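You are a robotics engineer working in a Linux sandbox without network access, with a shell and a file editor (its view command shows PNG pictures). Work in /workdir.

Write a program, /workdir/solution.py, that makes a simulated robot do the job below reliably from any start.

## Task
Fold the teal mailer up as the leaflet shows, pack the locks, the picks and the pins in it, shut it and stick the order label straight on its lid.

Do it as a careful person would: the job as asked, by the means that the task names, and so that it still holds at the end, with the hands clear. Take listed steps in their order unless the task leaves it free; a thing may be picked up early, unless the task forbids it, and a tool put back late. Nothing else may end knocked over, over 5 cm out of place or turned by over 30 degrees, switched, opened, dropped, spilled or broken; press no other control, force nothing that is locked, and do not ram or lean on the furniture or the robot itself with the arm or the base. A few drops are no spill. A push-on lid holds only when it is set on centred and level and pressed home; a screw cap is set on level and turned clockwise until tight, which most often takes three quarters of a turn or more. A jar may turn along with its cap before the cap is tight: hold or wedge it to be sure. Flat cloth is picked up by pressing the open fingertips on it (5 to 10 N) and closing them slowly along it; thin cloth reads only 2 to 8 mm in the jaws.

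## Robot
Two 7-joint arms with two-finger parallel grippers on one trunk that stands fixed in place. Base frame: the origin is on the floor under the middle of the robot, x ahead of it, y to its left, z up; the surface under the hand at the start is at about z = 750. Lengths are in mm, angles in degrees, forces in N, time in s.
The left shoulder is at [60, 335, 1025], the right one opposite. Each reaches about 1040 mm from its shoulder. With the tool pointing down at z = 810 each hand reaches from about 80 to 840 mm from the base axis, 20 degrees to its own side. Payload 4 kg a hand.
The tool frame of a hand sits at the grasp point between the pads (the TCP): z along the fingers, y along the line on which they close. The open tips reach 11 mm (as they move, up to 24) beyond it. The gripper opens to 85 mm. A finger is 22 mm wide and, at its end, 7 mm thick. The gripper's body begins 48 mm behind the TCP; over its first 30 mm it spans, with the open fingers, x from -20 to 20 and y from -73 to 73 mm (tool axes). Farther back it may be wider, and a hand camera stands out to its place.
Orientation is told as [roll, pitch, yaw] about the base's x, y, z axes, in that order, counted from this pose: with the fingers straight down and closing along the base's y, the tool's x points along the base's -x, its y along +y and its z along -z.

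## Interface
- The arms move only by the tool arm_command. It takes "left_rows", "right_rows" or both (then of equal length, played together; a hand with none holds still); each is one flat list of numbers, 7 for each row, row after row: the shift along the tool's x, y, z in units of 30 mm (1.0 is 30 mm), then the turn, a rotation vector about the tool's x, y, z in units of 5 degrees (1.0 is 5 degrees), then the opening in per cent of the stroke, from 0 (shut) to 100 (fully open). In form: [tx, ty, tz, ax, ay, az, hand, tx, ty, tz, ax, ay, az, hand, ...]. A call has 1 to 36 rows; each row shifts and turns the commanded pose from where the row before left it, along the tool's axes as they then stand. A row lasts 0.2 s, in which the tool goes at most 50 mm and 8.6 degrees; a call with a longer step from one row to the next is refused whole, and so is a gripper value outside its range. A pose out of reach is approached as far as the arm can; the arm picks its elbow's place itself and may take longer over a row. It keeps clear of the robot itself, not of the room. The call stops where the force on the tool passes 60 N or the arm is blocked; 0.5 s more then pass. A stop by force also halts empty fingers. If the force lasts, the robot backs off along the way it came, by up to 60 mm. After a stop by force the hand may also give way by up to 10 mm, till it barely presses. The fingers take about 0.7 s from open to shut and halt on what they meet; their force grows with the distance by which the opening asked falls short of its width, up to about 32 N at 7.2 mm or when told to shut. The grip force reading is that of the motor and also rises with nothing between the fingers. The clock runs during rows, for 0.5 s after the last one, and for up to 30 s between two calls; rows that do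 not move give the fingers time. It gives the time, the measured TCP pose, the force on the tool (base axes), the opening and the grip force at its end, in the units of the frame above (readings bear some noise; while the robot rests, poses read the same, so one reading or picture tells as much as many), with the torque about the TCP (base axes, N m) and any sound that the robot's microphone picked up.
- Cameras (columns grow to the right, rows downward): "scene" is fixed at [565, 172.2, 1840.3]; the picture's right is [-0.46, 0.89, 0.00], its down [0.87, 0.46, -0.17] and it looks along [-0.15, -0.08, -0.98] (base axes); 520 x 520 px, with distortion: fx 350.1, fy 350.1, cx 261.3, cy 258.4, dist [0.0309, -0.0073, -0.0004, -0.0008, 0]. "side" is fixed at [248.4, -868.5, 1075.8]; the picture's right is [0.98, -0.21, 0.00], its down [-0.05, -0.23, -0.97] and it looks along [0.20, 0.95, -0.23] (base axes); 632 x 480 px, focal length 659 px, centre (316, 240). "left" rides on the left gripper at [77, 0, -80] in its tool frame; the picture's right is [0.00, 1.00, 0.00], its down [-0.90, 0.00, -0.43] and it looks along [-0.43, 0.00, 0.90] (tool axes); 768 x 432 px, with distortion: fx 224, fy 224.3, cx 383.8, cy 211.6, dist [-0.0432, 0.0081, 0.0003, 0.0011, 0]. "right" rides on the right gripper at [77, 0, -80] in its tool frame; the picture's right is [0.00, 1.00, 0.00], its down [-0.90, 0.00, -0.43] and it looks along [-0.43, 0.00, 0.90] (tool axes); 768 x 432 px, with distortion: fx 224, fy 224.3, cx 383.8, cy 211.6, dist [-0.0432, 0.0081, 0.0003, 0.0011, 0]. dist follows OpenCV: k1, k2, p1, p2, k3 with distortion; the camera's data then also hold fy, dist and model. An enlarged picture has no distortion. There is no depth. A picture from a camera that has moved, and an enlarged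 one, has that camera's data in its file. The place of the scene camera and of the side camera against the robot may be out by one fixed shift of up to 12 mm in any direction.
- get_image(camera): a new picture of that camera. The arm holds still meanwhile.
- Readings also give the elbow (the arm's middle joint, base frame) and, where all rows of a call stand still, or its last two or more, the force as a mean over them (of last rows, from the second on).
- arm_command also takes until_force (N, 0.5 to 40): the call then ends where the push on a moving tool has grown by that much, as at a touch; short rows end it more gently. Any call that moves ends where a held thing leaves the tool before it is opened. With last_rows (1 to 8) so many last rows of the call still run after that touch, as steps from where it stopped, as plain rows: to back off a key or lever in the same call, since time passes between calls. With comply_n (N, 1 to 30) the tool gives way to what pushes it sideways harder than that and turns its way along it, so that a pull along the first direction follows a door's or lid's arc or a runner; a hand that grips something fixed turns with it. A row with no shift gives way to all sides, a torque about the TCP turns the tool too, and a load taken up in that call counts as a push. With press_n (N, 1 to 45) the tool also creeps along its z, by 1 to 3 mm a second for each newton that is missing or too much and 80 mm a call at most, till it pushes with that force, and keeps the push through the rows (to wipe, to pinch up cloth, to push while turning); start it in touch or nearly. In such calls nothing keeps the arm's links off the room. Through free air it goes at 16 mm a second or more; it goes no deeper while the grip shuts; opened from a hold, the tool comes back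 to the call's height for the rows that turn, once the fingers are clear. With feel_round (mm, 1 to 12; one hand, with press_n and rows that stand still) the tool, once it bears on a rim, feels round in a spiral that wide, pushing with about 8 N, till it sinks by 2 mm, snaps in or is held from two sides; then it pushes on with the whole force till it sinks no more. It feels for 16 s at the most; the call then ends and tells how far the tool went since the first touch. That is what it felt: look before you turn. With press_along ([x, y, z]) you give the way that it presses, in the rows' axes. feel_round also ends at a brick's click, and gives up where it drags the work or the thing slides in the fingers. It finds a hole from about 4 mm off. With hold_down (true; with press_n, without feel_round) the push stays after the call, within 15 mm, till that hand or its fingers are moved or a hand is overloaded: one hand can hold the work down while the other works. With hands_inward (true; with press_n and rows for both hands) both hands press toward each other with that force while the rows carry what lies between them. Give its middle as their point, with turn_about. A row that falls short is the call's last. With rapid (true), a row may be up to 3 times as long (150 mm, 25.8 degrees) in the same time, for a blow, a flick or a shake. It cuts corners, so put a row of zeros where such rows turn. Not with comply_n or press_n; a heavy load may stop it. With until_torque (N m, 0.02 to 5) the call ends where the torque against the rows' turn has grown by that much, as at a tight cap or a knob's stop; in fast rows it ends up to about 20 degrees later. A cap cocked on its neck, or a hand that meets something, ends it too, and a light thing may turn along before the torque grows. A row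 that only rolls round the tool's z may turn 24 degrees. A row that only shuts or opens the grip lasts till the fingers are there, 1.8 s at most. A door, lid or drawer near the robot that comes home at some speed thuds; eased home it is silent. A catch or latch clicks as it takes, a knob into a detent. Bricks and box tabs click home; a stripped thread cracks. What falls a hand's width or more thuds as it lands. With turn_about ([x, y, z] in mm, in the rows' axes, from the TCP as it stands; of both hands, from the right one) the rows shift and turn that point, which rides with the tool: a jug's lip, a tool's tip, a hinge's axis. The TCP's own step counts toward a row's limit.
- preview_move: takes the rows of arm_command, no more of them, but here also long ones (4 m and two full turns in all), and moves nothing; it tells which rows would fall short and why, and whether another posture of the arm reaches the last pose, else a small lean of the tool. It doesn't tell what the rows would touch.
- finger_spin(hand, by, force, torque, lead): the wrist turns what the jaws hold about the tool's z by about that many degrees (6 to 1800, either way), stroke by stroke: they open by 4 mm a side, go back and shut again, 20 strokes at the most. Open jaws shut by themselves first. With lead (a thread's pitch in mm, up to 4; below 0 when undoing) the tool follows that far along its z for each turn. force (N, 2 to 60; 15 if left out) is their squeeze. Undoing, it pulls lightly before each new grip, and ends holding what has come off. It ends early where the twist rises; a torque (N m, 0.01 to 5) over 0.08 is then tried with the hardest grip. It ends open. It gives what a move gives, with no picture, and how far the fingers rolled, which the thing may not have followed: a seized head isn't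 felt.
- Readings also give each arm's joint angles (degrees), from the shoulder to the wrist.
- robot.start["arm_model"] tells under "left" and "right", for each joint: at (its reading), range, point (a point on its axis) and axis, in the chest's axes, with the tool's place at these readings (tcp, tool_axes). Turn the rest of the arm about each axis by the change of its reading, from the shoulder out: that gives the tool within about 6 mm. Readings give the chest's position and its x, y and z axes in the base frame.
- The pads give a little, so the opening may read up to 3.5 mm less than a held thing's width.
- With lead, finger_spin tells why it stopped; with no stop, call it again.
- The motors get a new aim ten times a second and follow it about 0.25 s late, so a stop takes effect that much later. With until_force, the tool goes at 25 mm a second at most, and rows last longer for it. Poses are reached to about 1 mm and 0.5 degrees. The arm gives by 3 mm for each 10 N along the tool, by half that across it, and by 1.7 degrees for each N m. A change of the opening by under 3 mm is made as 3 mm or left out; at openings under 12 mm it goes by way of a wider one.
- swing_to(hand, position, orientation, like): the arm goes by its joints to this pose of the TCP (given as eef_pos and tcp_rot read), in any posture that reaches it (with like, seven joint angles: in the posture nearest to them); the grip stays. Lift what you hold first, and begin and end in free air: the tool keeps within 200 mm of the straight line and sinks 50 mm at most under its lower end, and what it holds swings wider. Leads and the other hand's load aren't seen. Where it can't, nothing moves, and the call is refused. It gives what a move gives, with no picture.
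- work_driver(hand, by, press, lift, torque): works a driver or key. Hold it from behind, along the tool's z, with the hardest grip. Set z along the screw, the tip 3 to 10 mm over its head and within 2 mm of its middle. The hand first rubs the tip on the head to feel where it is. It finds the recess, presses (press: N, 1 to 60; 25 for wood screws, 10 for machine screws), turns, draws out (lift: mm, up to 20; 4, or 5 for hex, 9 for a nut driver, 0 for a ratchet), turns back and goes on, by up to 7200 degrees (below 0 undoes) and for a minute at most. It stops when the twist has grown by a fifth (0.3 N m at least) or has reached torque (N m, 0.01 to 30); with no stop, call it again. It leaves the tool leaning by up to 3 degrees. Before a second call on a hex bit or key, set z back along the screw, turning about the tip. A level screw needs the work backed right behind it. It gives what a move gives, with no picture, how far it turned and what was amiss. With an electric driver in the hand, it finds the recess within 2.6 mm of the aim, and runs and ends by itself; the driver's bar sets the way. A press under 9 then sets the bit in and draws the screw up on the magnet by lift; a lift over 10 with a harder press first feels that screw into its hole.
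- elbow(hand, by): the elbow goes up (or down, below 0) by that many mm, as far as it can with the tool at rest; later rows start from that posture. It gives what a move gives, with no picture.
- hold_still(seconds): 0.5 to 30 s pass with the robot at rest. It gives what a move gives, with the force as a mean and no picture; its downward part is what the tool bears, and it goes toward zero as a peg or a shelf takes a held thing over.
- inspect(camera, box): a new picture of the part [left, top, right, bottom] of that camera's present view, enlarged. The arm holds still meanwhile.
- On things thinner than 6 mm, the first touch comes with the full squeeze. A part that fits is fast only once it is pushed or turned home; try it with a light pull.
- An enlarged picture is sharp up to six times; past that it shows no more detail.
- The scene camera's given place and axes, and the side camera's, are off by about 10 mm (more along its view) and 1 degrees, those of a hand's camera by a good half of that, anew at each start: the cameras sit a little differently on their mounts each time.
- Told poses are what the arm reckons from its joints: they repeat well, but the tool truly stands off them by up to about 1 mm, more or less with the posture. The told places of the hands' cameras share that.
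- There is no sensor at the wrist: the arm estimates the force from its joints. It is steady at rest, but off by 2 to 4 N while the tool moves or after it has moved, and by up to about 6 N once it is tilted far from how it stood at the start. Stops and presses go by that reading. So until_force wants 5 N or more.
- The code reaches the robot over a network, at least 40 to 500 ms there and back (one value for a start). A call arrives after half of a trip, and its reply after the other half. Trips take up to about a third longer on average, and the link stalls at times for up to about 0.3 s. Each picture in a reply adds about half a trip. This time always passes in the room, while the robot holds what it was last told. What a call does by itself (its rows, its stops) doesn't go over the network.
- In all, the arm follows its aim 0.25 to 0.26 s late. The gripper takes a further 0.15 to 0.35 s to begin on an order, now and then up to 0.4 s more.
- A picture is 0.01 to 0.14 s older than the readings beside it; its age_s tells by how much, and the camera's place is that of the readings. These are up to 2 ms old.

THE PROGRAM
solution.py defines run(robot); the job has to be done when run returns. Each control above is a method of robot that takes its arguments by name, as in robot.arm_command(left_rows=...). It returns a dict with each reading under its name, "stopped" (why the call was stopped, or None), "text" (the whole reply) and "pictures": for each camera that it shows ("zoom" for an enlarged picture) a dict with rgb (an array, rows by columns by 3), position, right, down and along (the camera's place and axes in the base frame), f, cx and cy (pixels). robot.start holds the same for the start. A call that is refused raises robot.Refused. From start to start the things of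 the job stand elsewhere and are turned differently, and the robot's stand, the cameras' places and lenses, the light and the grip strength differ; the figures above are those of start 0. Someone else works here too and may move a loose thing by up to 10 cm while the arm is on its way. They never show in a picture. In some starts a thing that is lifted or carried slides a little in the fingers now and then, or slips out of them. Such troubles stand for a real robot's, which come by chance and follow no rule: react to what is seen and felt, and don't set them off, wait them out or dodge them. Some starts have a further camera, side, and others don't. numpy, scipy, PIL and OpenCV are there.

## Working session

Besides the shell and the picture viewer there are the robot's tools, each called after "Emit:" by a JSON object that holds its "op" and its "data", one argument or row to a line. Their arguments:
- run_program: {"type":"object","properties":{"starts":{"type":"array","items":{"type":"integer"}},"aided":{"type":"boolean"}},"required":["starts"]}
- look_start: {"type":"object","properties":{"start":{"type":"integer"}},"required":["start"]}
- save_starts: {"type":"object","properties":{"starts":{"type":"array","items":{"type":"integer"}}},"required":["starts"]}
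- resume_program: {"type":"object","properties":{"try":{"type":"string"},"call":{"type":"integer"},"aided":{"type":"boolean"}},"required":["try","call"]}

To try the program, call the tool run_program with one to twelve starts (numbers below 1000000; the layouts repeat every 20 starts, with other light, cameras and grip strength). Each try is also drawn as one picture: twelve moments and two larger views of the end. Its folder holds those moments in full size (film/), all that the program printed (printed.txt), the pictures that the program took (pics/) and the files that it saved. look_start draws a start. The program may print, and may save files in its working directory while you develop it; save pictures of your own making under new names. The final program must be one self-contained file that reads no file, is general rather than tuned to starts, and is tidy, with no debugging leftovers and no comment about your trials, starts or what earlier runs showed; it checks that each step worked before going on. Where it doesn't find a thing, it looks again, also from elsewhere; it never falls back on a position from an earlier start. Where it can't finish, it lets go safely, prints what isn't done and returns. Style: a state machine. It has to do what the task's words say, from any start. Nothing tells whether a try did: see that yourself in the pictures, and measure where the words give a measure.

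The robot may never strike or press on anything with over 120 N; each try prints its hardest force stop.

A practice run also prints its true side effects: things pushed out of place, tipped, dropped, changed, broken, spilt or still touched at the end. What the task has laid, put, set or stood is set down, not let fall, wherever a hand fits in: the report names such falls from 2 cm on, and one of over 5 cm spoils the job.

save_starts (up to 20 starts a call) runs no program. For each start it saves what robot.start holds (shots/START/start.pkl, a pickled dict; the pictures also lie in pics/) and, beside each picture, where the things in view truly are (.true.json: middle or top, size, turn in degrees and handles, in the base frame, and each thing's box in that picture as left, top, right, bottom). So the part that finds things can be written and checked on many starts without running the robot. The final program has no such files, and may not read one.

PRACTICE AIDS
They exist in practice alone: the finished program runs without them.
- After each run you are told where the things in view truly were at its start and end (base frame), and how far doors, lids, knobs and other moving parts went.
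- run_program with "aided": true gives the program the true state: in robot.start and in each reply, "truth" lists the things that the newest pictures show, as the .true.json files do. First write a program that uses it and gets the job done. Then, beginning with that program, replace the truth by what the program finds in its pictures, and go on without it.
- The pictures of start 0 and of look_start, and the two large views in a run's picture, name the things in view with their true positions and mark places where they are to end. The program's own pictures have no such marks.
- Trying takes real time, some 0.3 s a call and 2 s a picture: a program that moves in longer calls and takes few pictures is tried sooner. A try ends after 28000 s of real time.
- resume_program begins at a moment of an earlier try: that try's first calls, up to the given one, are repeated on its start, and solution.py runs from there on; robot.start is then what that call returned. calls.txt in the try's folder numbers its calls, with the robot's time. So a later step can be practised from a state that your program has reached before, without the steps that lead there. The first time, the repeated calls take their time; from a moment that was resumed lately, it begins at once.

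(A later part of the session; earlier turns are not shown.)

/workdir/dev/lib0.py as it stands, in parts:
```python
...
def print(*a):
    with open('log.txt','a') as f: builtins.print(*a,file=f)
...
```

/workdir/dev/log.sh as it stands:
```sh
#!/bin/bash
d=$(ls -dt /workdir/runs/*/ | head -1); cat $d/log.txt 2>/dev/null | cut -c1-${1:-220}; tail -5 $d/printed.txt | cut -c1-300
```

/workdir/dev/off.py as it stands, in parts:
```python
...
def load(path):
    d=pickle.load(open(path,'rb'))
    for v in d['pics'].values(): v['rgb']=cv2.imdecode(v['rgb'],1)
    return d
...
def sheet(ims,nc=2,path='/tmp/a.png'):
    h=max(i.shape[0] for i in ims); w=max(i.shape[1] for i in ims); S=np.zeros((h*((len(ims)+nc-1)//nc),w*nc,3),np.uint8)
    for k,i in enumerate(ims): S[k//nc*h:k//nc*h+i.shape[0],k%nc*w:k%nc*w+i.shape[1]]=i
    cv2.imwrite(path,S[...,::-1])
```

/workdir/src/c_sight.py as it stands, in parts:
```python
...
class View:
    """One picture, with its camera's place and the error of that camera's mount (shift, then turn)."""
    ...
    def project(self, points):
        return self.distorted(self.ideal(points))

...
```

```bash
cd /workdir; cat src/f_pack.py src/g_shut.py src/h_label.py; cat dev/e7.py; cat dev/mk2.py dev/hook.py
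```

```text
class Packer(Folder):
    """Putting the goods into the box."""

    def pinpoint(self, thing, view, radius):
        """Fits one of the goods to a picture, starting within that radius of where it is thought to be."""
        self.sight.search(thing, [view], radius, np.arange(-90, 90, 10), 3)
        return self.sight.fit(thing, [view], {"x": 4, "y": 4, "z": 5, "yaw": 8}, (5, 3, 2)) > 0.55

    def spot(self, thing):
        """Looks for one of the goods to the left of the mailer, then over the rest of the bench."""
        home = Frame(*self.place.origin, AHEAD)
        for u, v, w in ((-390, 30, 230), (-200, 0, 260), (-450, 130, 280), (-330, -60, 280)):
            self.arms.fly(home, {LEFT: Aim(vec(u, v, w), leaning(0, 0, V), STROKE)}, 160)
            view = self.sight.view("left")
            for place in self.sight.blobs(view, thing.colour, BENCH_Z + BOARD_HEIGHT + 12):
                thing.frame = Frame(*place + 4 * W, 0)
                if self.pinpoint(thing, view, 9):
                    return
        raise Setback(f"the {thing.name} are not in sight")

    def take(self, thing, width):
        """Grips one of the goods across its width, after a last look from just above it."""
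        for _ in range(3):
            before = thing.frame
            outward = bearing(before.origin - SHOULDER[LEFT]) - 45
            frame = Frame(*before.origin, outward + wrap(before.yaw - outward, 180))
            self.arms.fly(frame, {LEFT: Aim(vec(0, 0, 50), leaning(0, 0, U), STROKE)}, 110)
            view = self.sight.view("left")
            if not self.pinpoint(thing, view, 12):
                self.spot(thing)
            elif np.linalg.norm(thing.frame.origin - before.origin) < 15:
                break
        else:
            raise Setback(f"the {thing.name} do not stay in place")
        frame = Frame(*thing.frame.origin, frame.yaw + wrap(thing.frame.yaw - frame.yaw, 180))
        around = Aim(-9 * W, leaning(0, 0, U), width)
        self.arms.move(frame, {LEFT: [shifted(regapped(around, width + 18), 25 * W), regapped(around, width + 18)]}, 14)
        self.arms.move(frame, {LEFT: [regapped(around, width - 2.5)]})
        self.check_grip(LEFT, thing.name, width - 2.2, width + 4)
        self.loads[LEFT] = frame.aim_to_base(regapped(around, width - 2.5))

    def pack(self, name):
        """Carries one of the goods over the wall and sets it down on the box's floor."""
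        thing, (_, (_, width, height), u) = self.goods[name], GOODS[name]
        self.spot(thing)
        if not self.is_packed(thing):
            self.take(thing, width)
            # Beside a wall the hand leans toward the middle; between two others the fingertips stay above them.
            lean = -18 * np.sign(u) if abs(u) > 20 else 0
            low = CARD + 1 + (7 * cos(lean) + width / 2 * abs(sin(lean)) if lean else 10)
            down = regapped(Aim(vec(u, 3, low), leaning(lean, 0, -V), width), width - 2.5)
            self.fly({LEFT: Aim(vec(-160, 0, 50), leaning(0, 0, -V), down.gap)}, 50)
            self.move({LEFT: [Aim(vec(-160, 0, 85), leaning(0, 0, -V), down.gap), down._replace(tip=vec(u, 3, 90))]})
            self.check_load(name, width)
            self.move({LEFT: [shifted(down, 25 * W), shifted(down, 10 * W), down]}, 15)
            del self.loads[LEFT]
            free = regapped(down, width + 5)
            self.move({LEFT: [free, drawn_back(free, 25), shifted(drawn_back(free, 25), 60 * W)]}, 25)
            self.fly({LEFT: Aim(vec(u / 2, 25, 125), leaning(0, 0, -V), STROKE)})
            thing.frame = self.box.frame.moved(vec(u, 3, CARD + height), 90)
            if not (self.pinpoint(thing, self.sight.view("left"), 15) and self.is_packed(thing)):
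                raise Setback(f"the {name} are not seen in the box")

    def check_load(self, name, width):
        if self.arms.reading(LEFT, "opening") < width - 2.2:
            del self.loads[LEFT]
            raise Setback(f"the {name} slipped out of the fingers")

    def is_packed(self, thing):
        u, v, w = self.box.frame.to_local(thing.frame.origin)
        return abs(u) < 70 and abs(v) < 35 and w < 45


class Closer(Packer):
    """Creasing the lid's flaps and shutting the lid with all three inside the box."""

    HINGE = vec(0, 52.5, 56.8)
    PUSH_AT = 65.0  # how far from its hinge a finger pushes the lid shut

    def by_lid(self, u, ahead, up, axes, gap=0.0):
        """An aim so far in front of the upright lid and so far above its hinge."""
        return Aim(self.HINGE + (u, -ahead, up), axes, gap)

    def take_lid(self):
        """Holds the lid upright in the left hand."""
        if LEFT not in self.holds:
            self.observe({"lid": self.angle("lid")})
            lean = 1 - self.angle("lid")
            grip, upright = self.on_lid(89, lean, 54), self.on_lid(89, 0, 54)
            self.fly({LEFT: drawn_back(regapped(grip, STROKE), 90)})
            self.move({LEFT: [regapped(grip, STROKE), grip, self.on_lid(89, lean / 2, 54), upright]})
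            self.check_grip(LEFT, "lid")
            self.keep(LEFT, upright, [regapped(upright, 50), drawn_back(regapped(upright, 50), 75)], lid=-20)
            self.box.state["lid"] = 1

    def crease_tuck(self):
        axes = leaning(0, 0, V)

        def behind(angle):
            return self.by_lid(25, 32 * sin(angle) - HALF * cos(angle) + ramp(angle, (70, -11), (110, 11)),
                               100 + 32 * cos(angle) + HALF * sin(angle), axes)

        self.take_lid()
        self.fly({RIGHT: self.by_lid(25, -30, 132, axes)}, 230)
        self.move({RIGHT: [behind(angle) for angle in np.linspace(0, 145, 12)]}, 12)
        self.arms.wait(2 + 2 * self.attempt)
        self.move({RIGHT: [behind(130), behind(110), behind(90), self.by_lid(25, 30, 170, axes),
                           self.by_lid(130, 30, 170, axes)]}, 25)
        self.observe({"tuck": 75})
        self.check("tuck", 55, 110)

    def by_wing(self, side, ahead, out, gap=0.0):
        """Jaws that come from the side, their front pad so far ahead of the lid and so far out from the wing's crease."""
        return self.by_lid(side * (83.5 + out), ahead - gap / 2, 46 + 0.3 * max(out, 0), leaning(55 * side, 0, -side * U), gap)

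    def double_wing(self, side):
        """Pushes a wing forward, slides narrowing jaws over it and the lid, and stays shut on the two."""
        at = partial(self.by_wing, side)
        self.move({side: [at(*key) for key in ((-9, 28), (8, 28), (22, 20), (32, 8), (32, -4), (28, -14))]}, 12)
        self.move({side: [at(28, -4), at(28, 36), *[at(30, 36, 54)] * 3]}, 20)
        self.move({side: [at(*key) for key in ((30, 12, 50), (29, 0, 44), (26, -14, 36), (19, -24, 26), (14, -30, 16.5),
                                               (14, -30, 16.5))]}, 10)
        way_out = [at(*key) for key in ((14, -30, 18), (14, -30, 18), (18, -26, 24), (22, -15, 32), (24, 0, 38), (24, 20, 40),
                                        (24, 70, 40), (0, 130, 40))]
        self.keep(side, self.by_lid(53 * side, HALF, 46, way_out[0].axes), way_out, **{HAND[side] + " wing": 100})
        self.move({side: [self.held(side)] * 4})
        self.check_grip(side, "lid with its wing", 4.2, 14)
        self.box.state[HAND[side] + " wing"] = 170

    def crease_wings(self):
        """Each hand in turn holds the lid while the other creases a wing; the right hand keeps hold of it."""
        self.take_lid()
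        self.fly({RIGHT: self.by_wing(RIGHT, -30, 90)})
        self.move({RIGHT: [self.by_wing(RIGHT, -25, 28)]})
        self.double_wing(RIGHT)
        self.let_go(LEFT)
        self.move({LEFT: [*[self.by_wing(LEFT, -45, 70)] * 3, self.by_wing(LEFT, -45, 28)]})
        self.double_wing(LEFT)
        self.let_go(LEFT)
        self.box.state["lid"] = 1
        self.observe()

    def hold_wall(self):
        """Presses on top of the left wall, outside the lid's way."""
        aim = Aim(vec(-91.8, -10, 56.9), leaning(-22, 0, -U))
        self.fly({LEFT: shifted(aim, 10 * W)})
        self.keep(LEFT, pushing(aim, -30 * W), [shifted(aim, 10 * W), shifted(aim, vec(-70, 0, 80))])
        self.move({LEFT: [self.held(LEFT)]}, 7)

    def fork(self, opening, lean, gap):
        """Open jaws whose rear pad ends on the lid, which stands open by that angle; `lean` is toward the robot."""
        ahead, up = self.lid_point(opening) + gap / 2 * vec(cos(lean), -sin(lean))
        return self.by_lid(10, ahead, up, leaning(0, -lean, U), gap)

    def lid_point(self, opening):
        return self.PUSH_AT * vec(cos(opening), sin(opening)) + HALF * vec(-sin(opening), cos(opening))

    def tucking(self, opening, tuck):
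        """The fork whose front pad also holds the tuck bent to that angle."""
        slope = opening - tuck
        span = (100 * vec(cos(opening), sin(opening)) + 24 * vec(cos(slope), sin(slope))
                + HALF * vec(-sin(slope), cos(slope)) - self.lid_point(opening))
        return self.fork(opening, -bearing(span), np.linalg.norm(span))

    def shut_lid(self):
        """One finger pushes the lid down while the other steers the tuck in behind the front wall."""
        self.hold_wall()
        self.let_go(RIGHT)
        self.fly({RIGHT: self.fork(125, 0, STROKE)._replace(tip=self.HINGE + (10, 40 - STROKE / 2, self.PUSH_AT))}, 210)
        self.move({RIGHT: [self.fork(opening, 0, STROKE) for opening in range(115, 30, -10)]}, 12)
        self.move({RIGHT: [self.fork(35, 0, 70), *(self.tucking(*key) for key in (
            (35, 80), (35, 97), (35, 114), (35, 114), (28, 114), (19, 112)))]}, 5)
        self.move({RIGHT: [self.fork(*key) for key in ((17, 14, 48), (17, 10, 64), (14, 8, 80), (7, 5, 80), (2, 5, 80))]}, 6)
        self.move({RIGHT: [pushing(self.fork(0, 5, 80), -12 * W)]}, 2)
        self.move({RIGHT: [shifted(self.fork(0, 5, 80), 80 * W)]})
        self.let_go(LEFT)
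        self.observe({"lid": 91, "tuck": 90, "left wing": 90, "right wing": 90})
        self.check("lid", 86, 100)


class Labeller(Closer):
    """Taking the label from its feeder and sticking it on the lid."""

    LID_TOP = 57.0
    LABEL_ON_LID = vec(19.5, 1, LID_TOP)

    def fetch_label(self):
        """Slides the right hand's jaws over the label's free edge from the side, shuts them and peels it off."""
        self.label.colour = "bright"
        self.locate_label(15 + 60 * self.attempt)
        frame, axes = self.label.frame, leaning(85, 0, V)
        spread, shut = aims_with(axes, 21), aims_with(axes)
        self.arms.fly(frame, {RIGHT: spread(75, -25, 1)}, 150)
        self.arms.move(frame, {RIGHT: [spread(27, -25, 0.5), *[shut(27, -25, 0.5)] * 4]}, 10)
        self.loads[RIGHT] = frame.aim_to_base(shut(27, -25, 0.5))
        self.arms.move(frame, {RIGHT: [shut(27, -25, 10), shut(27, -22, 30), shut(27, -22, 70)]}, 4)

    def see_label(self, expected, pitch, radius):
        """Fits the label over the teal lid from above; returns whether it is there."""
        self.fly({LEFT: Aim(vec(-20, 0, 140), leaning(-35, 0, U), STROKE)}, 140)
        view = self.sight.view("left")
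        self.label.colour, self.label.frame, self.label.state["pitch"] = "not teal", expected, pitch
        self.sight.search(self.label, [view], radius, np.arange(-30, 31, 3), 2)
        return self.sight.fit(self.label, [view], {"x": 3, "y": 3, "z": 3, "yaw": 4}, (8, 4, 3)) > 0.3

    def lay_label(self):
        """Holds the label over the lid, corrects its place by sight, and lowers it under a finger of the left hand."""
        self.observe()
        axes, finger = leaning(70, 0, V), aims_with(leaning(-10, 0, -U))
        shut, spread = aims_with(axes), aims_with(axes, 17)
        # The hand is steered in a frame that is moved until the label hangs straight over its place.
        wanted, frame = self.box.frame.moved(self.LABEL_ON_LID * (1, 1, 0) + 84 * W), self.box.frame
        self.arms.fly(frame, {RIGHT: shut(42, -24, 100)}, 140)
        for _ in range(3):
            if not self.see_label(wanted, -15, 24):
                del self.loads[RIGHT]
                raise Setback("the label is not in the fingers", "fetch the label")
            twist, shift = wrap(wanted.yaw - self.label.frame.yaw), (wanted.origin - self.label.frame.origin) * (1, 1, 0)
            pivot = self.label.frame.origin
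            frame = Frame(*(pivot + turn(W, twist) @ (frame.origin - pivot) + shift), frame.yaw + twist)
            self.arms.move(frame, {RIGHT: [shut(42, -24, 100)]}, 8)
            if abs(twist) < 2 and np.linalg.norm(shift) < 3:
                break
        self.arms.move(frame, {RIGHT: [shut(42, -24, 81)]}, 3)
        self.fly({LEFT: finger(-16, -5, 70)}, 130)
        del self.loads[RIGHT]
        self.arms.move(frame, {RIGHT: [*[spread(42, -24, 81)] * 3, spread(44, -24, 74)]}, 3)
        self.move({LEFT: [finger(-14, -5, 60, 0, 0, -8)]}, 3)
        self.arms.move(frame, {RIGHT: [spread(80, -24, 74), spread(130, -24, 90), spread(170, -24, 140)]}, 6)
        self.move({LEFT: [finger(-14, -5, 80)]})

    def press_label(self):
        """Presses the label down all over, from the end that already sticks, and checks how it and the lid sit."""
        finger = aims_with(leaning(0, 0, -U))
        spots = [self.LABEL_ON_LID + (u, v, 0) for u in (-33, -11, 11, 33) for v in (0, 24, -24)]
        self.fly({LEFT: finger(*spots[0] + 12 * W)}, 80)
        self.move({LEFT: [aim for spot in spots for aim in (
            finger(*spot + 10 * W), *[finger(*spot - W, 0, 0, -10)] * 2, finger(*spot + 10 * W))]}, 13)
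        self.observe({"lid": 91})
        self.check("lid", 86, 100)
        found = self.see_label(self.box.frame.moved(self.LABEL_ON_LID), 0, 30)
        self.look()
        if not found or abs(wrap(self.label.frame.yaw - self.box.frame.yaw)) > 8:
            raise Setback("the label is not seen straight on the lid")


def lab(b):
    A=b.angles(quiet=True); x=A.get('order_label')
    if x: print('   label',b.B.T@(np.array(x['centre'])-b.o),x['yaw'],x['tilt'],x['foot_top_z'],x['size'])
def run(robot):
    b=Bot(robot); b.setbox([384,94],-92); h='right'
    b.send({'left':b.path('left',([-100,0,170],tilt(-60,0,[1,0,0]),100),[([-100,0,75],tilt(-60,0,[1,0,0]),100)])})
    R=tilt(70,0,[0,1,0])
    b.send({h:b.path(h,([42,-24,150],R,0),[([42,-24,112],R,0)])}); b.look('left'); lab(b)
    b.go(h,([42,-24,96],R,0),step=3); b.look('left'); lab(b)
    b.go(h,([42,-24,81],R,0),step=3); b.look('left'); lab(b)
    V=tilt(-10,0,[-1,0,0])
    b.send({'left':b.path('left',([-30,0,110],V,0),[([-16,-5,70],V,0)],lift=110)})
    b.go(h,*[([42,-24,81],R,20)]*3,([47,-24,74],R,20),step=3); b.look('left'); lab(b)
    b.go('left',([-14,-5,60],V,0,[0,0,-8]),step=3); b.look('left'); lab(b)
    b.go(h,([60,-24,74],R,20),step=3); b.look('left'); lab(b)
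    b.go(h,([80,-24,74],R,20),step=3); b.look('left'); lab(b)
    b.go(h,([130,-24,90],R,20),step=6); b.look('left'); lab(b)
    b.go('left',([-14,-5,110],V,0),step=10); b.look('left'); lab(b)
"""mk2.py final | mk2.py [strict] [stop=state] [from=run_dir:call]"""
import sys,glob
src=''.join(open(f).read() for f in sorted(glob.glob('/workdir/src/[a-z]_*.py')))
if 'final' not in sys.argv:
    o=dict(a.split('=',1) for a in sys.argv[1:] if '=' in a); snap=b''
    if 'from' in o:
        r,n=o['from'].split(':'); snap=open(f'/workdir/runs/{r}/snap{int(n):03d}.pkl','rb').read()
    src+=f"\n_AT={o.get('at')!r}\n_STOP={o.get('stop')!r}\n_STRICT={'strict' in sys.argv}\n_SNAP={snap!r}\n"+open('/workdir/dev/hook.py').read()
open('/workdir/solution.py','w').write(src)
compile(src,'solution.py','exec')

# ======== dev hook
import builtins as _b, sys as _sys, pickle as _pk, time as _tm
np.set_printoptions(precision=1,suppress=True,linewidth=200)
def LOG(*a):
    with open('log.txt','a') as f: _b.print(*a,file=f)
def _key(n): return n.replace('teal mailer ','').replace(' wall','').replace('lid wing','wing')
def _short(n): return n.replace('right ','R').replace('left ','L').replace(' ','_')
class Spy:
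    def __init__(s,r,n=0): s.r=r; s.start=r.start; s.Refused=r.Refused; s.n=n; s.seen={}; s.job=None; s.truth={}; s.fresh={}; s.note(r.start,'start')
    def note(s,out,name):
        t={_key(x['name']):x for x in out.get('truth') or []}; s.truth.update(t); s.fresh.update({k:s.n for k in t})
        j=s.job
        if out.get('pictures'):
            pk={k:{**v,'rgb':cv2.imencode('.png',np.asarray(v['rgb'],np.uint8))[1]} for k,v in out['pictures'].items() if k!='side'}
            _pk.dump(dict(pics=pk,truth=dict(s.truth),state=dict(j.box.state) if j else None,mounts={k:v.copy() for k,v in j.sight.mounts.items()} if j else None,where=s.where()),open(f'view{s.n:03d}.pkl','wb'))
        txt=[]
        for k,x in t.items():
            if k=='teal mailer' and j:
                c=j.box.frame.to_local(x['centre']); st=f"box({c[0]:.0f},{c[1]:.0f},{c[2]:.0f};{wrap(x['yaw']-j.box.frame.yaw):.0f})".replace('-0','0')+(f" tilt{x['tilt']}" if x['tilt'] else '')
                key=(tuple(x['centre']),x['yaw'],x['tilt'])
                o=s.seen.get(k)
                if o is None or np.abs(np.subtract(o[0],key[0])).max()>1.5 or abs(o[1]-key[1])>1.5: txt.append(st); s.seen[k]=key
            elif 'now' in x and x['name'].startswith('teal'):
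                if abs(s.seen.get(k,0)-x['now'])>=2.5: txt.append(f"{_short(k)}={x['now']:.0f}"); s.seen[k]=x['now']
            elif k in('locks','pins','picks','order label') and j:
                o=s.seen.get(k); key=(x['centre'],x['yaw'],x['tilt'])
                if o is not None and (np.abs(np.subtract(o[0],key[0])).max()>2.5 or abs(o[1]-key[1])>2.5):
                    c=j.box.frame.to_local(x['centre']); txt.append(f"{k}({c[0]:.0f},{c[1]:.0f},{c[2]:.0f};{wrap(x['yaw']-j.box.frame.yaw):.0f},t{x['tilt']:.0f})"); s.seen[k]=key
                if o is None: s.seen[k]=key
        return ' '.join(sorted(txt))
    def where(s):
        f=_sys._getframe(); out=[]
        while f:
            if isinstance(f.f_locals.get('self'),Job) and f.f_code.co_name not in('run','<lambda>','<listcomp>','move','fly','look','step','observe2'): out.append((f.f_code.co_name,f.f_lineno))
            f=f.f_back
        return out[0][0] if out else ''
    def __getattr__(s,name):
        def call(**kw):
            out=getattr(s.r,name)(**kw); s.n+=1; j=s.job; txt=f'#{s.n} {s.where()}'
            if name=='arm_command':
                old=j.arms.reply; j.arms.reply=out
                for sd,h in HAND.items():
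                    if h+'_rows' in kw:
                        t=j.tip(sd); F=j.box.frame.axes.T@out[h+'_wrist_force']; g=kw[h+'_rows'][-1]*.85
                        txt+=f" {h[0]}[{t[0]:.0f} {t[1]:.0f} {t[2]:.0f}]"+(f" F({F[0]:.0f} {F[1]:.0f} {F[2]:.0f})" if np.abs(F).max()>4.5 else '')+(f" op{out[h+'_opening']:.1f}"+(f"/{out[h+'_finger_force']:.0f}N" if g>1 else '') if out[h+'_opening']>g+.6 and g<75 else '')
                        q=out[h+'_joint angles']
                        if max(abs(q[k]) for k in (0,2,4,6))>165 or q[3]>141 or q[3]<12 or abs(q[5])>112: txt+=f' q{np.round(q).astype(int).tolist()}'
                j.arms.reply=old
            if name in('arm_command','elbow'):
                old=j.arms.reply; j.arms.reply=out
                for sd,h in HAND.items():
                    p=j.arms.measured(sd); wr=p.tcp-WRIST_TO_TCP*p.axes[:,2]; o=unit(wr-SHOULDER[sd]); e=vec(*out[h+'_elbow'])-SHOULDER[sd]; up=unit(W-o*o[2])
                    sw=math.degrees(math.atan2(e@np.cross(up,o),e@up))
                    if abs(sw-s.seen.get(h,0))>(15 if name!='elbow' else 2): txt+=f' sw{h[0]}={sw:.0f}'; s.seen[h]=sw
                j.arms.reply=old
            if name!='arm_command': txt+=' '+{'get_image':'look','hold_still':'wait'}.get(name,name)
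            extra=['!'+l[:190] for l in out['text'].split('\n') if not l.startswith(('left_','right_','chest','time_s','left joints','right joints'))] if name!='get_image' else []
            tr=s.note(out,name)
            if name in('arm_command','elbow') or extra or tr: LOG(txt,'|',tr,*extra)
            return out
        return call
def _seen(job,spy,tag):
    b=job.box; x=spy.truth.get('teal mailer'); txt=f'  SEEN {tag}'
    if x:
        c=b.frame.to_local(x['centre']); txt+=f" err({c[0]:.1f},{c[1]:.1f};{wrap(x['yaw']-b.frame.yaw):.1f})"
    for k in list(b.panels)[1:]:
        t=spy.truth.get(k,{}).get('now')
        if t is not None and abs(t-b.state[k])>4: txt+=f" {_short(k)}={b.state[k]:.0f}/{t:.0f}"+('' if spy.n-spy.fresh[k]<3 else '?')
    LOG(txt)
_fit=Sight.fit; _T0=_tm.time()
def run(robot):
    snap=_pk.loads(_SNAP) if _SNAP else None
    spy=Spy(robot,snap['n'] if snap else 0); job=Job(spy); spy.job=job
    def fit(self,thing,*a,**k):
        t0=_tm.process_time(); r=_fit(self,thing,*a,**k); tag=f'{thing.name} {r:.2f} {_tm.process_time()-t0:.1f}s'
        if thing is job.box: _seen(job,spy,tag)
        else:
            x=spy.truth.get({'label':'order label'}.get(thing.name,thing.name)); c=thing.frame.to_local(x['centre'])+(0,0,8*(thing.name!='label')) if x else thing.frame.origin
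            LOG('  SEEN',tag,c,f"{wrap((x['yaw'] if x else 0)-thing.frame.yaw,180):.1f}")
        return r
    Sight.fit=fit
    
    if snap:
        job.state=snap['state']; spy.start={**robot.start,'arm_model':snap['model']}; spy.seen=snap['seen']
        job.arms.poses={k:Pose(*v) for k,v in snap['poses'].items()}
        for k,v in snap['mounts'].items(): job.sight.mounts[k][:]=v
        for t in _things(job): t.state.update(snap['things'].get(t.name,{}))
        job.holds={k:Hold(Aim(*h[0]),[Aim(*w) for w in h[1]],h[2] if len(h)>2 else {}) for k,h in snap['holds'].items()}; job.loads={k:Aim(*a) for k,a in snap.get('loads',{}).items()}
        job.place=Frame(*snap['place']) if snap['place'] else None
        job.__dict__.update(snap['plain'])
        if _AT: job.state=_AT
        for k in HAND:
            m=job.arms.measured(k)
            if k not in job.holds and np.linalg.norm(m.tcp-job.arms.poses[k].tcp)>4: job.arms.poses[k]=m; LOG('pose reset',k)
    states=job.states
    def wrapped(name,f):
        def step():
            LOG(f"== {name} #{spy.n} t={job.arms.reply['time_s']:.0f} try {job.attempt} real={_tm.time()-_T0:.0f}")
            _pk.dump(dict(n=spy.n,state=name,model=spy.start['arm_model'],seen=spy.seen,poses={k:tuple(v) for k,v in job.arms.poses.items()},mounts=job.sight.mounts,things={t.name:t.state for t in _things(job)},
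                holds={k:(tuple(h.aim),[tuple(w) for w in h.way_out],h.springs) for k,h in job.holds.items()},loads={k:tuple(a) for k,a in job.loads.items()},place=(*job.place.origin,job.place.yaw) if job.place else None,
                plain={k:v for k,v in job.__dict__.items() if isinstance(v,(int,float,str,list,set,tuple)) and k!='attempt'}),open(f'snap{spy.n:03d}.pkl','wb'))
            if name==_STOP: raise SystemExit
            try: return f()
            except (Setback,robot.Refused) as e:
                LOG('SETBACK',e)
                if _STRICT: raise SystemExit
                raise
        return step
    job.states={k:wrapped(k,f) for k,f in states.items()}
    try: job.run()
    except SystemExit: pass
    LOG('time',job.arms.reply['time_s'],f'real={_tm.time()-_T0:.0f}')
def _things(job): return [job.box,job.label,*getattr(job,'goods',{}).values()]
```

```bash
cd /workdir; dev/log.sh 260 | tail -70; ls runs/069_start16 runs/069_start16/film runs/069_start16/pics | head -100; cat dev/show.py
```

```text
#265 crease_tuck r[23 83 189] | pins(-7,4,11;88,t0)
#266 crease_tuck r[23 21 134] | tuck_flap=140
#268 crease_tuck r[129 23 227] | tuck_flap=80
#269 observe r[164 -39 151] F(-1 5 1) | 
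  SEEN mailer 0.83 0.5s err(-0.6,-1.3;0.9) Lfront_ear=84/89 Lback_ear=83/89 Linner=93/85 Rfront_ear=83/89? Rback_ear=84/89? Rinner=92/87?
== crease the wings #270 t=692 try 0 real=113
#271 crease_wings r[172 83 130] F(-3 6 -1) | 
#272 crease_wings r[110 78 112] F(-0 7 -2) | 
#273 double_wing r[68 24 103] F(-1 5 -1) | Rwing=123 box(-4,-1,2;0) locks(-55,4,11;89,t0) picks(36,-1,11;88,t0) pins(-11,2,11;89,t0)
#274 double_wing r[118 50 114] F(-3 6 -2) | Rwing=62 box(-1,-1,2;1) pins(-8,2,11;89,t0)
#275 double_wing r[52 47 103] F(-1 6 -1) op17.2/1N | Rwing=157
#276 double_wing r[51 50 103] op7.0 | Rwing=172 box(0,1,2;1) locks(-52,3,11;91,t0) picks(39,0,11;90,t0)
#277 let_go l[-125 50 167] | box(-1,3,2;-1) locks(-52,7,11;89,t0) pins(-8,5,11;88,t0)
#278 crease_wings l[-112 97 111] swl=31 | 
#279 double_wing l[-70 24 103] | Lwing=118
#280 double_wing l[-120 50 113] | Lwing=59
#281 double_wing l[-55 48 102] F(-5 1 -1) | Lwing=153 locks(-51,4,11;89,t0)
#282 double_wing l[-53 52 103] op7.0 | Lwing=172 picks(38,-3,11;89,t0) pins(-8,2,11;89,t0)
#283 let_go l[-214 72 142] | Lwing=91
#284 observe swl=10 swr=-5 elbow | 
#285 observe l[-165 -43 150] | 
  SEEN mailer 0.68 0.6s err(1.7,-3.9;0.1) Lfront_ear=83/89? Lback_ear=84/89? Lwing=101/91 Linner=92/85? Rfront_ear=83/89 Rback_ear=84/89 Rinner=92/87
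== shut the lid #286 t=729 try 0 real=224
#287 hold_wall l[-92 -10 67] swl=-12 | 
#288 hold_wall l[-92 -13 55] F(-1 -2 28) | 
#289 let_go r[213 71 143] F(-3 5 -2) | lid=-16
#290 shut_lid r[8 50 122] swr=23 | Rwing=104
#291 shut_lid r[9 -42 96] | lid=48
#292 shut_lid r[9 -25 74] | lid=68 tuck_flap=116
#293 shut_lid r[9 -51 58] | lid=84 tuck_flap=95
#294 shut_lid r[9 -53 51] F(-1 1 5) | lid=91 tuck_flap=88
#295 shut_lid r[10 -52 135] | 
#296 let_go l[-162 -10 137] | 
#297 observe l[-163 -46 149] r[165 -33 150] F(-2 5 -0) swl=4 swr=2 | 
  SEEN mailer 0.67 1.2s err(-0.1,-1.6;0.9) Lfront_ear=84/89 Lback_ear=85/89 Linner=92/85 Rfront_ear=83/89 Rback_ear=84/89? Rwing=90/103 Rinner=92/87
== fetch the label #299 t=770 try 0 real=333
#300 locate_label r[402 55 115] | 
#302 locate_label r[531 59 115] | 
  SEEN label 0.59 0.0s [-0.9 -0.1 -1.3] 1.3
#304 fetch_label r[447 22 79] F(-5 8 -1) q[-63, 83, -18, 55, -29, 114, 54] swr=-20 | 
#305 fetch_label r[399 20 78] F(-4 6 -2) | order label(372,43,78;3,t4)
#306 fetch_label r[399 23 148] F(-4 7 -2) | order label(373,46,138;4,t16)
== lay the label #306 t=791 try 0 real=360
#307 observe l[-163 -48 149] | 
  SEEN mailer 0.73 0.6s err(0.7,-1.9;0.4) Lfront_ear=85/89? Lback_ear=85/89? Linner=92/85 Rfront_ear=83/89? Rback_ear=84/89? Rwing=90/103? Rinner=92/87?
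#309 lay_label r[40 -24 100] F(-3 7 -1) | order label(18,1,83;1,t30)
#310 lay_label swr=-8 elbow | 
#311 see_label l[-20 -0 139] | 
  SEEN label 0.69 0.0s [-0.5 -2.3 -4.2] 0.4
#313 lay_label r[41 -26 100] F(-3 7 -3) | 
#314 lay_label r[42 -26 80] F(-3 7 -1) | order label(17,-0,72;-1,t20)
#315 lay_label l[-17 -5 69] swl=-30 | 
#316 lay_label swl=-12 elbow | 
#317 lay_label r[44 -26 73] F(-4 6 -1) | order label(20,-0,65;-1,t6)
#318 lay_label l[-16 -6 57] F(-1 -1 6) | 
#319 lay_label r[169 -28 140] F(-3 6 -1) | order label(153,-11,108;0,t70)
#320 lay_label l[-14 -6 79] | 
== press the label down #320 t=825 try 0 real=459
#321 press_label l[-14 1 69] | 
#322 press_label l[7 24 58] | 
#323 press_label l[45 -7 67] | 
#324 press_label l[52 -23 67] | box(2,-1,1;0) locks(-49,-0,11;90,t0)
#325 observe l[-163 -47 150] r[165 -32 150] swl=21 | order label(143,38,139;-34,t59)
#326 observe swl=9 swr=-6 elbow | 
  SEEN mailer 0.66 1.1s err(-0.5,-1.7;0.5) lid=87/92 Lfront_ear=84/89? Lback_ear=85/89? Linner=92/85 Rfront_ear=83/89? Rback_ear=84/89? Rwing=90/103 Rinner=91/87
#329 see_label l[-20 -0 139] | order label(141,36,138;-31,t59)
  SEEN label 0.40 0.0s [105.2  56.8  81.3] -30.5
#331 press_label l[-164 -47 150] r[165 -32 150] | order label(143,36,137;-27,t59)
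time 864.1 real=570
The mailer is folded, packed, shut and labelled.
runs/069_start16:
calls.txt
film
film.png
log.txt
pics
printed.txt
snap247.pkl
snap259.pkl
snap270.pkl
snap286.pkl
snap299.pkl
snap306.pkl
snap320.pkl
solution.py
view247.pkl
view249.pkl
view251.pkl
view259.pkl
view261.pkl
view262.pkl
view270.pkl
view286.pkl
view298.pkl
view299.pkl
view301.pkl
view303.pkl
view308.pkl
view312.pkl
view327.pkl
view328.pkl
view330.pkl
view332.pkl
view333.pkl

runs/069_start16/film:
00_636s.png
01_670s.png
02_670s.png
03_707s.png
04_707s.png
05_749s.png
06_749s.png
07_791s.png
08_791s.png
09_835s.png
10_835s.png
11_865s.png

runs/069_start16/pics:
297_left.json
297_left.png
299_left.json
299_left.png
301_left.json
301_left.png
309_left.json
309_left.png
311_left.json
311_left.png
312_right.json
312_right.png
321_right.json
321_right.png
338_left.json
338_left.png
351_left.json
351_left.png
352_right.json
352_right.png
354_right.json
354_right.png
356_right.json
356_right.png
362_left.json
362_left.png
366_left.json
366_left.png
382_left.json
382_left.png
383_right.json
383_right.png
385_left.json
385_left.png
387_left.json
387_left.png
388_right.json
388_right.png
# show.py run n1,n2,... [scale] [truth]  : draws the box (state stored at the picture, or truth) on pictures
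exec(open('/workdir/dev/off.py').read())
def state_from_truth(box,tr):
    m=tr['teal mailer']; box.frame=Frame(*m['centre'][:2],750,m['yaw'])
    for k in list(box.panels)[1:]:
        x=tr.get(k) or tr.get(k.replace(' wing',' lid wing')) or tr.get(k.replace('tuck','lid tuck'))
        if x and 'now' in x: box.state[k]=x['now']
def views_of(run,ns):
    out=[]
    for n in ns:
        d=load(f'/workdir/runs/{run}/view{n:03d}.pkl')
        for k,v in d['pics'].items(): out.append(View(v,d['mounts'][k]))
    return out,d
if __name__=='__main__' and len(sys.argv)>2 and sys.argv[0].endswith('show.py'):
    run=sys.argv[1]; ns=[int(a) for a in sys.argv[2].split(',')]; sc=float(sys.argv[3]) if len(sys.argv)>3 else 1
    ims=[]
    for n in ns:
        vs,d=views_of(run,[n]); box=Thing('m','teal',mailer_panels(),CARD); box.state.update(d['state'])
        if 'truth' in sys.argv: state_from_truth(box,d['truth'])
        ims+=[draw(v,[] if 'bare' in sys.argv else [box],sc,30 if sc>1 else None) for v in vs]
    sheet(ims,2)
```

View /workdir/start0/pics/000_side.png

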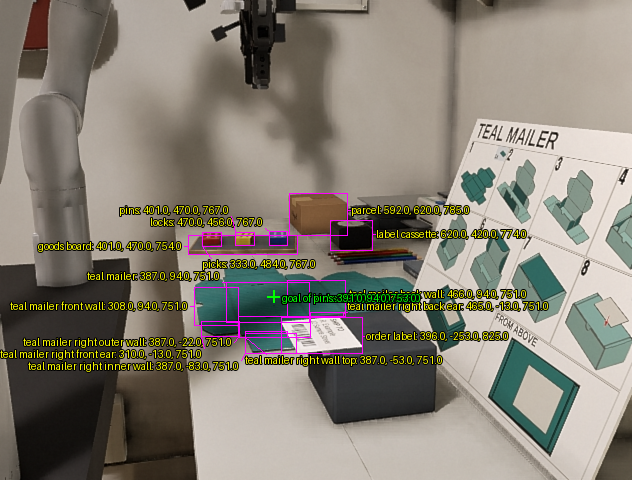

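```bash
cd /workdir; python3 dev/show.py 069_start16 312,330,332,333 1 bare; cat dev/off.py; cat runs/055_start0/printed.txt | tail -60
```

```text
import glob,pickle,sys,time
src=''.join(open(f).read() for f in sorted(glob.glob('/workdir/src/[a-z]_*.py')))
exec(compile(src,'sol','exec'))
np.set_printoptions(precision=1,suppress=True,linewidth=200)
def load(path):
    d=pickle.load(open(path,'rb'))
    for v in d['pics'].values(): v['rgb']=cv2.imdecode(v['rgb'],1)
    return d
def draw(view,things,scale=1,crop=None):
    im=cv2.resize(view.rgb.astype(np.uint8),None,fx=scale,fy=scale,interpolation=cv2.INTER_CUBIC)
    allp=[]
    for t in things:
        k,p,n=t.silhouette(view)
        if not len(k): continue
        px=view.project(t.place(t.state,k,p)); tg,good=view.edges(t.colour,px,n,2); allp.append(px)
        for q,g in zip(px,good): cv2.circle(im,tuple(np.round(((q+.5)*scale-.5)*8).astype(int).tolist()),8 if scale<2 else 12,(0,255,0) if g else (255,0,0),-1,cv2.LINE_AA,3)
    if crop and allp:
        a=np.concatenate(allp); lo=np.maximum(a.min(0)-crop,0)*scale; hi=(a.max(0)+crop)*scale
        im=im[int(lo[1]):int(hi[1]),int(lo[0]):int(hi[0])]
    return im
def sheet(ims,nc=2,path='/tmp/a.png'):
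    h=max(i.shape[0] for i in ims); w=max(i.shape[1] for i in ims); S=np.zeros((h*((len(ims)+nc-1)//nc),w*nc,3),np.uint8)
    for k,i in enumerate(ims): S[k//nc*h:k//nc*h+i.shape[0],k%nc*w:k%nc*w+i.shape[1]]=i
    cv2.imwrite(path,S[...,::-1])
```

View /tmp/a.png

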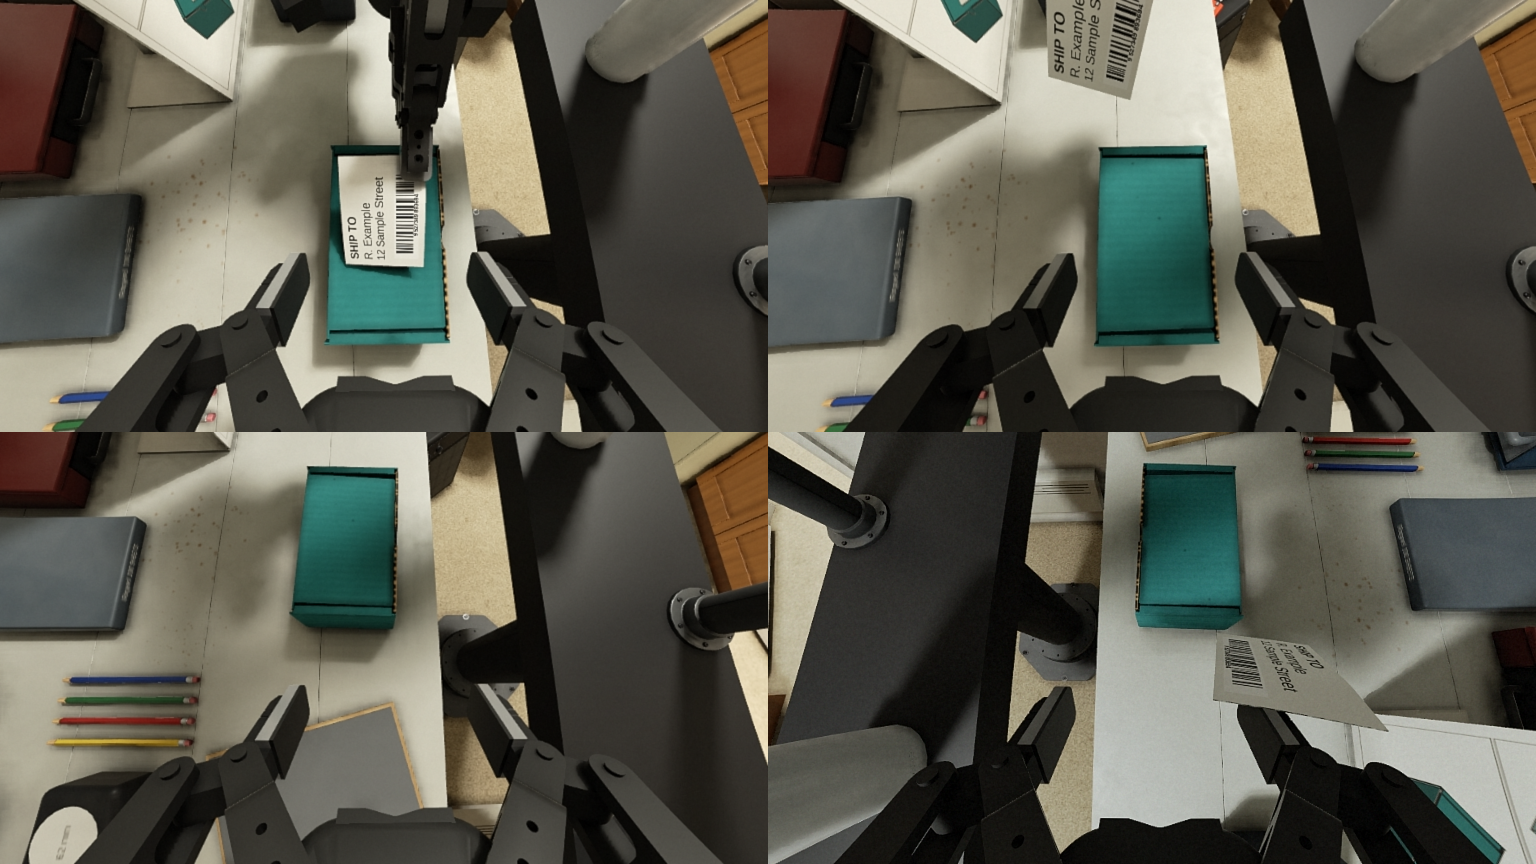

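```bash
cd /workdir; ls shots | tr '\n' ' '; ls shots/1 shots/1/pics; python3 - <<'E'
import json,glob
for s in (0,1,2):
    for f in sorted(glob.glob(f'shots/{s}/pics/*scene*.true.json')):
        d=json.load(open(f)); 
        L=d if isinstance(d,list) else d.get('things',d)
        print(s,[ (x['name']) for x in L])
        for x in L:
            if 'label' in x['name'] or 'leaf' in x['name'] or 'goal' in x['name']: print('   ',x)
E
```

```text
0 1 10 11 12 13 14 15 16 17 18 19 2 3 4 5 6 7 8 9 shots/1:
pics
start.pkl

shots/1/pics:
000_left.json
000_left.png
000_left.true.json
000_right.json
000_right.png
000_right.true.json
000_scene.json
000_scene.png
000_scene.true.json
000_side.json
000_side.png
000_side.true.json
0 ['teal mailer', 'locks', 'teal mailer inside', 'picks', 'pins', 'order label', 'goods board', 'teal mailer right outer wall', 'parcel', 'teal mailer right front ear', 'teal mailer right wall top', 'teal mailer front wall', 'teal mailer right back ear', 'teal mailer back wall', 'teal mailer right inner wall', 'label cassette']
    {'name': 'order label', 'centre': [396.0, -253.0, 825.0], 'size': [90.0, 66.0, 0.0], 'yaw': -89.0, 'tilt': 0, 'foot_top_z': [825.0, 826.0], 'box': [145, 184, 182, 216]}
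    {'name': 'label cassette', 'centre': [620.0, 420.0, 774.0], 'size': [86.0, 72.0, 48.0], 'yaw': -90.0, 'tilt': 0, 'foot_top_z': [750.0, 798.0], 'box': [308, 356, 345, 392]}
1 ['teal mailer', 'locks', 'teal mailer inside', 'picks', 'pins', 'order label', 'teal mailer right back ear', 'teal mailer right lid wing', 'teal mailer right wall top', 'teal mailer right outer wall', 'teal mailer right inner wall', 'label cassette', 'teal mailer back wall', 'teal mailer lid', 'teal mailer right front ear', 'goods board']
    {'name': 'order label', 'centre': [390.0, -450.0, 825.0], 'size': [90.0, 66.0, 0.0], 'yaw': -90.0, 'tilt': 0, 'foot_top_z': [825.0, 826.0], 'box': [285, 143, 318, 177]}
    {'name': 'label cassette', 'centre': [620.0, 220.0, 774.0], 'size': [86.0, 72.0, 48.0], 'yaw': -90.0, 'tilt': 0, 'foot_top_z': [750.0, 798.0], 'box': [112, 323, 144, 338]}
2 ['teal mailer', 'locks', 'teal mailer inside', 'picks', 'pins', 'order label', 'label cassette', 'pencil', 'pencil', 'goods board', 'pencil', 'teal mailer left inner wall', 'pencil', 'teal mailer left wall top', 'parcel', 'teal mailer right lid wing']
    {'name': 'order label', 'centre': [341.0, -412.0, 825.0], 'size': [90.0, 66.0, 0.0], 'yaw': -90.0, 'tilt': 0, 'foot_top_z': [825.0, 826.0], 'box': [401, 188, 451, 228]}
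    {'name': 'label cassette', 'centre': [570.0, 270.0, 774.0], 'size': [86.0, 72.0, 48.0], 'yaw': -90.0, 'tilt': 0, 'foot_top_z': [750.0, 798.0], 'box': [99, 239, 142, 274]}
```

```bash
cd /workdir; python3 - <<'E'
import pickle,glob,json,numpy as np,cv2
exec(open('/workdir/dev/off.py').read())
ims=[]
for s in range(20):
    st=pickle.load(open(f'shots/{s}/start.pkl','rb'))
    L=json.load(open(f'shots/{s}/pics/000_scene.true.json')); L=L if isinstance(L,list) else L['things']
    lab=[x for x in L if x['name']=='order label']
    if not lab:
        for f in glob.glob(f'shots/{s}/pics/*.true.json'):
            L=json.load(open(f)); L=L if isinstance(L,list) else L['things']; lab+=[x for x in L if x['name']=='order label']
    if not lab: continue
    c=lab[0]['centre']
    best=None
    for cam in ('side',):
        if cam not in st['pictures']: continue
        v=View(st['pictures'][cam],np.zeros(6))
        a,h=np.meshgrid(np.arange(220,-220,-1.5),np.arange(360,-10,-1.5))
        P=np.stack([c[0]+165+0.27*h*0.965,c[1]+a,750+h*0.965],-1)
        px=v.project(P).astype(np.float32)
        im=cv2.remap(v.rgb,px,None,cv2.INTER_LINEAR).astype(np.uint8)
        cv2.putText(im,str(s),(5,20),0,.7,(255,0,0),2); ims.append(im)
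sheet(ims,5)
E
```

```text
(no output)
```

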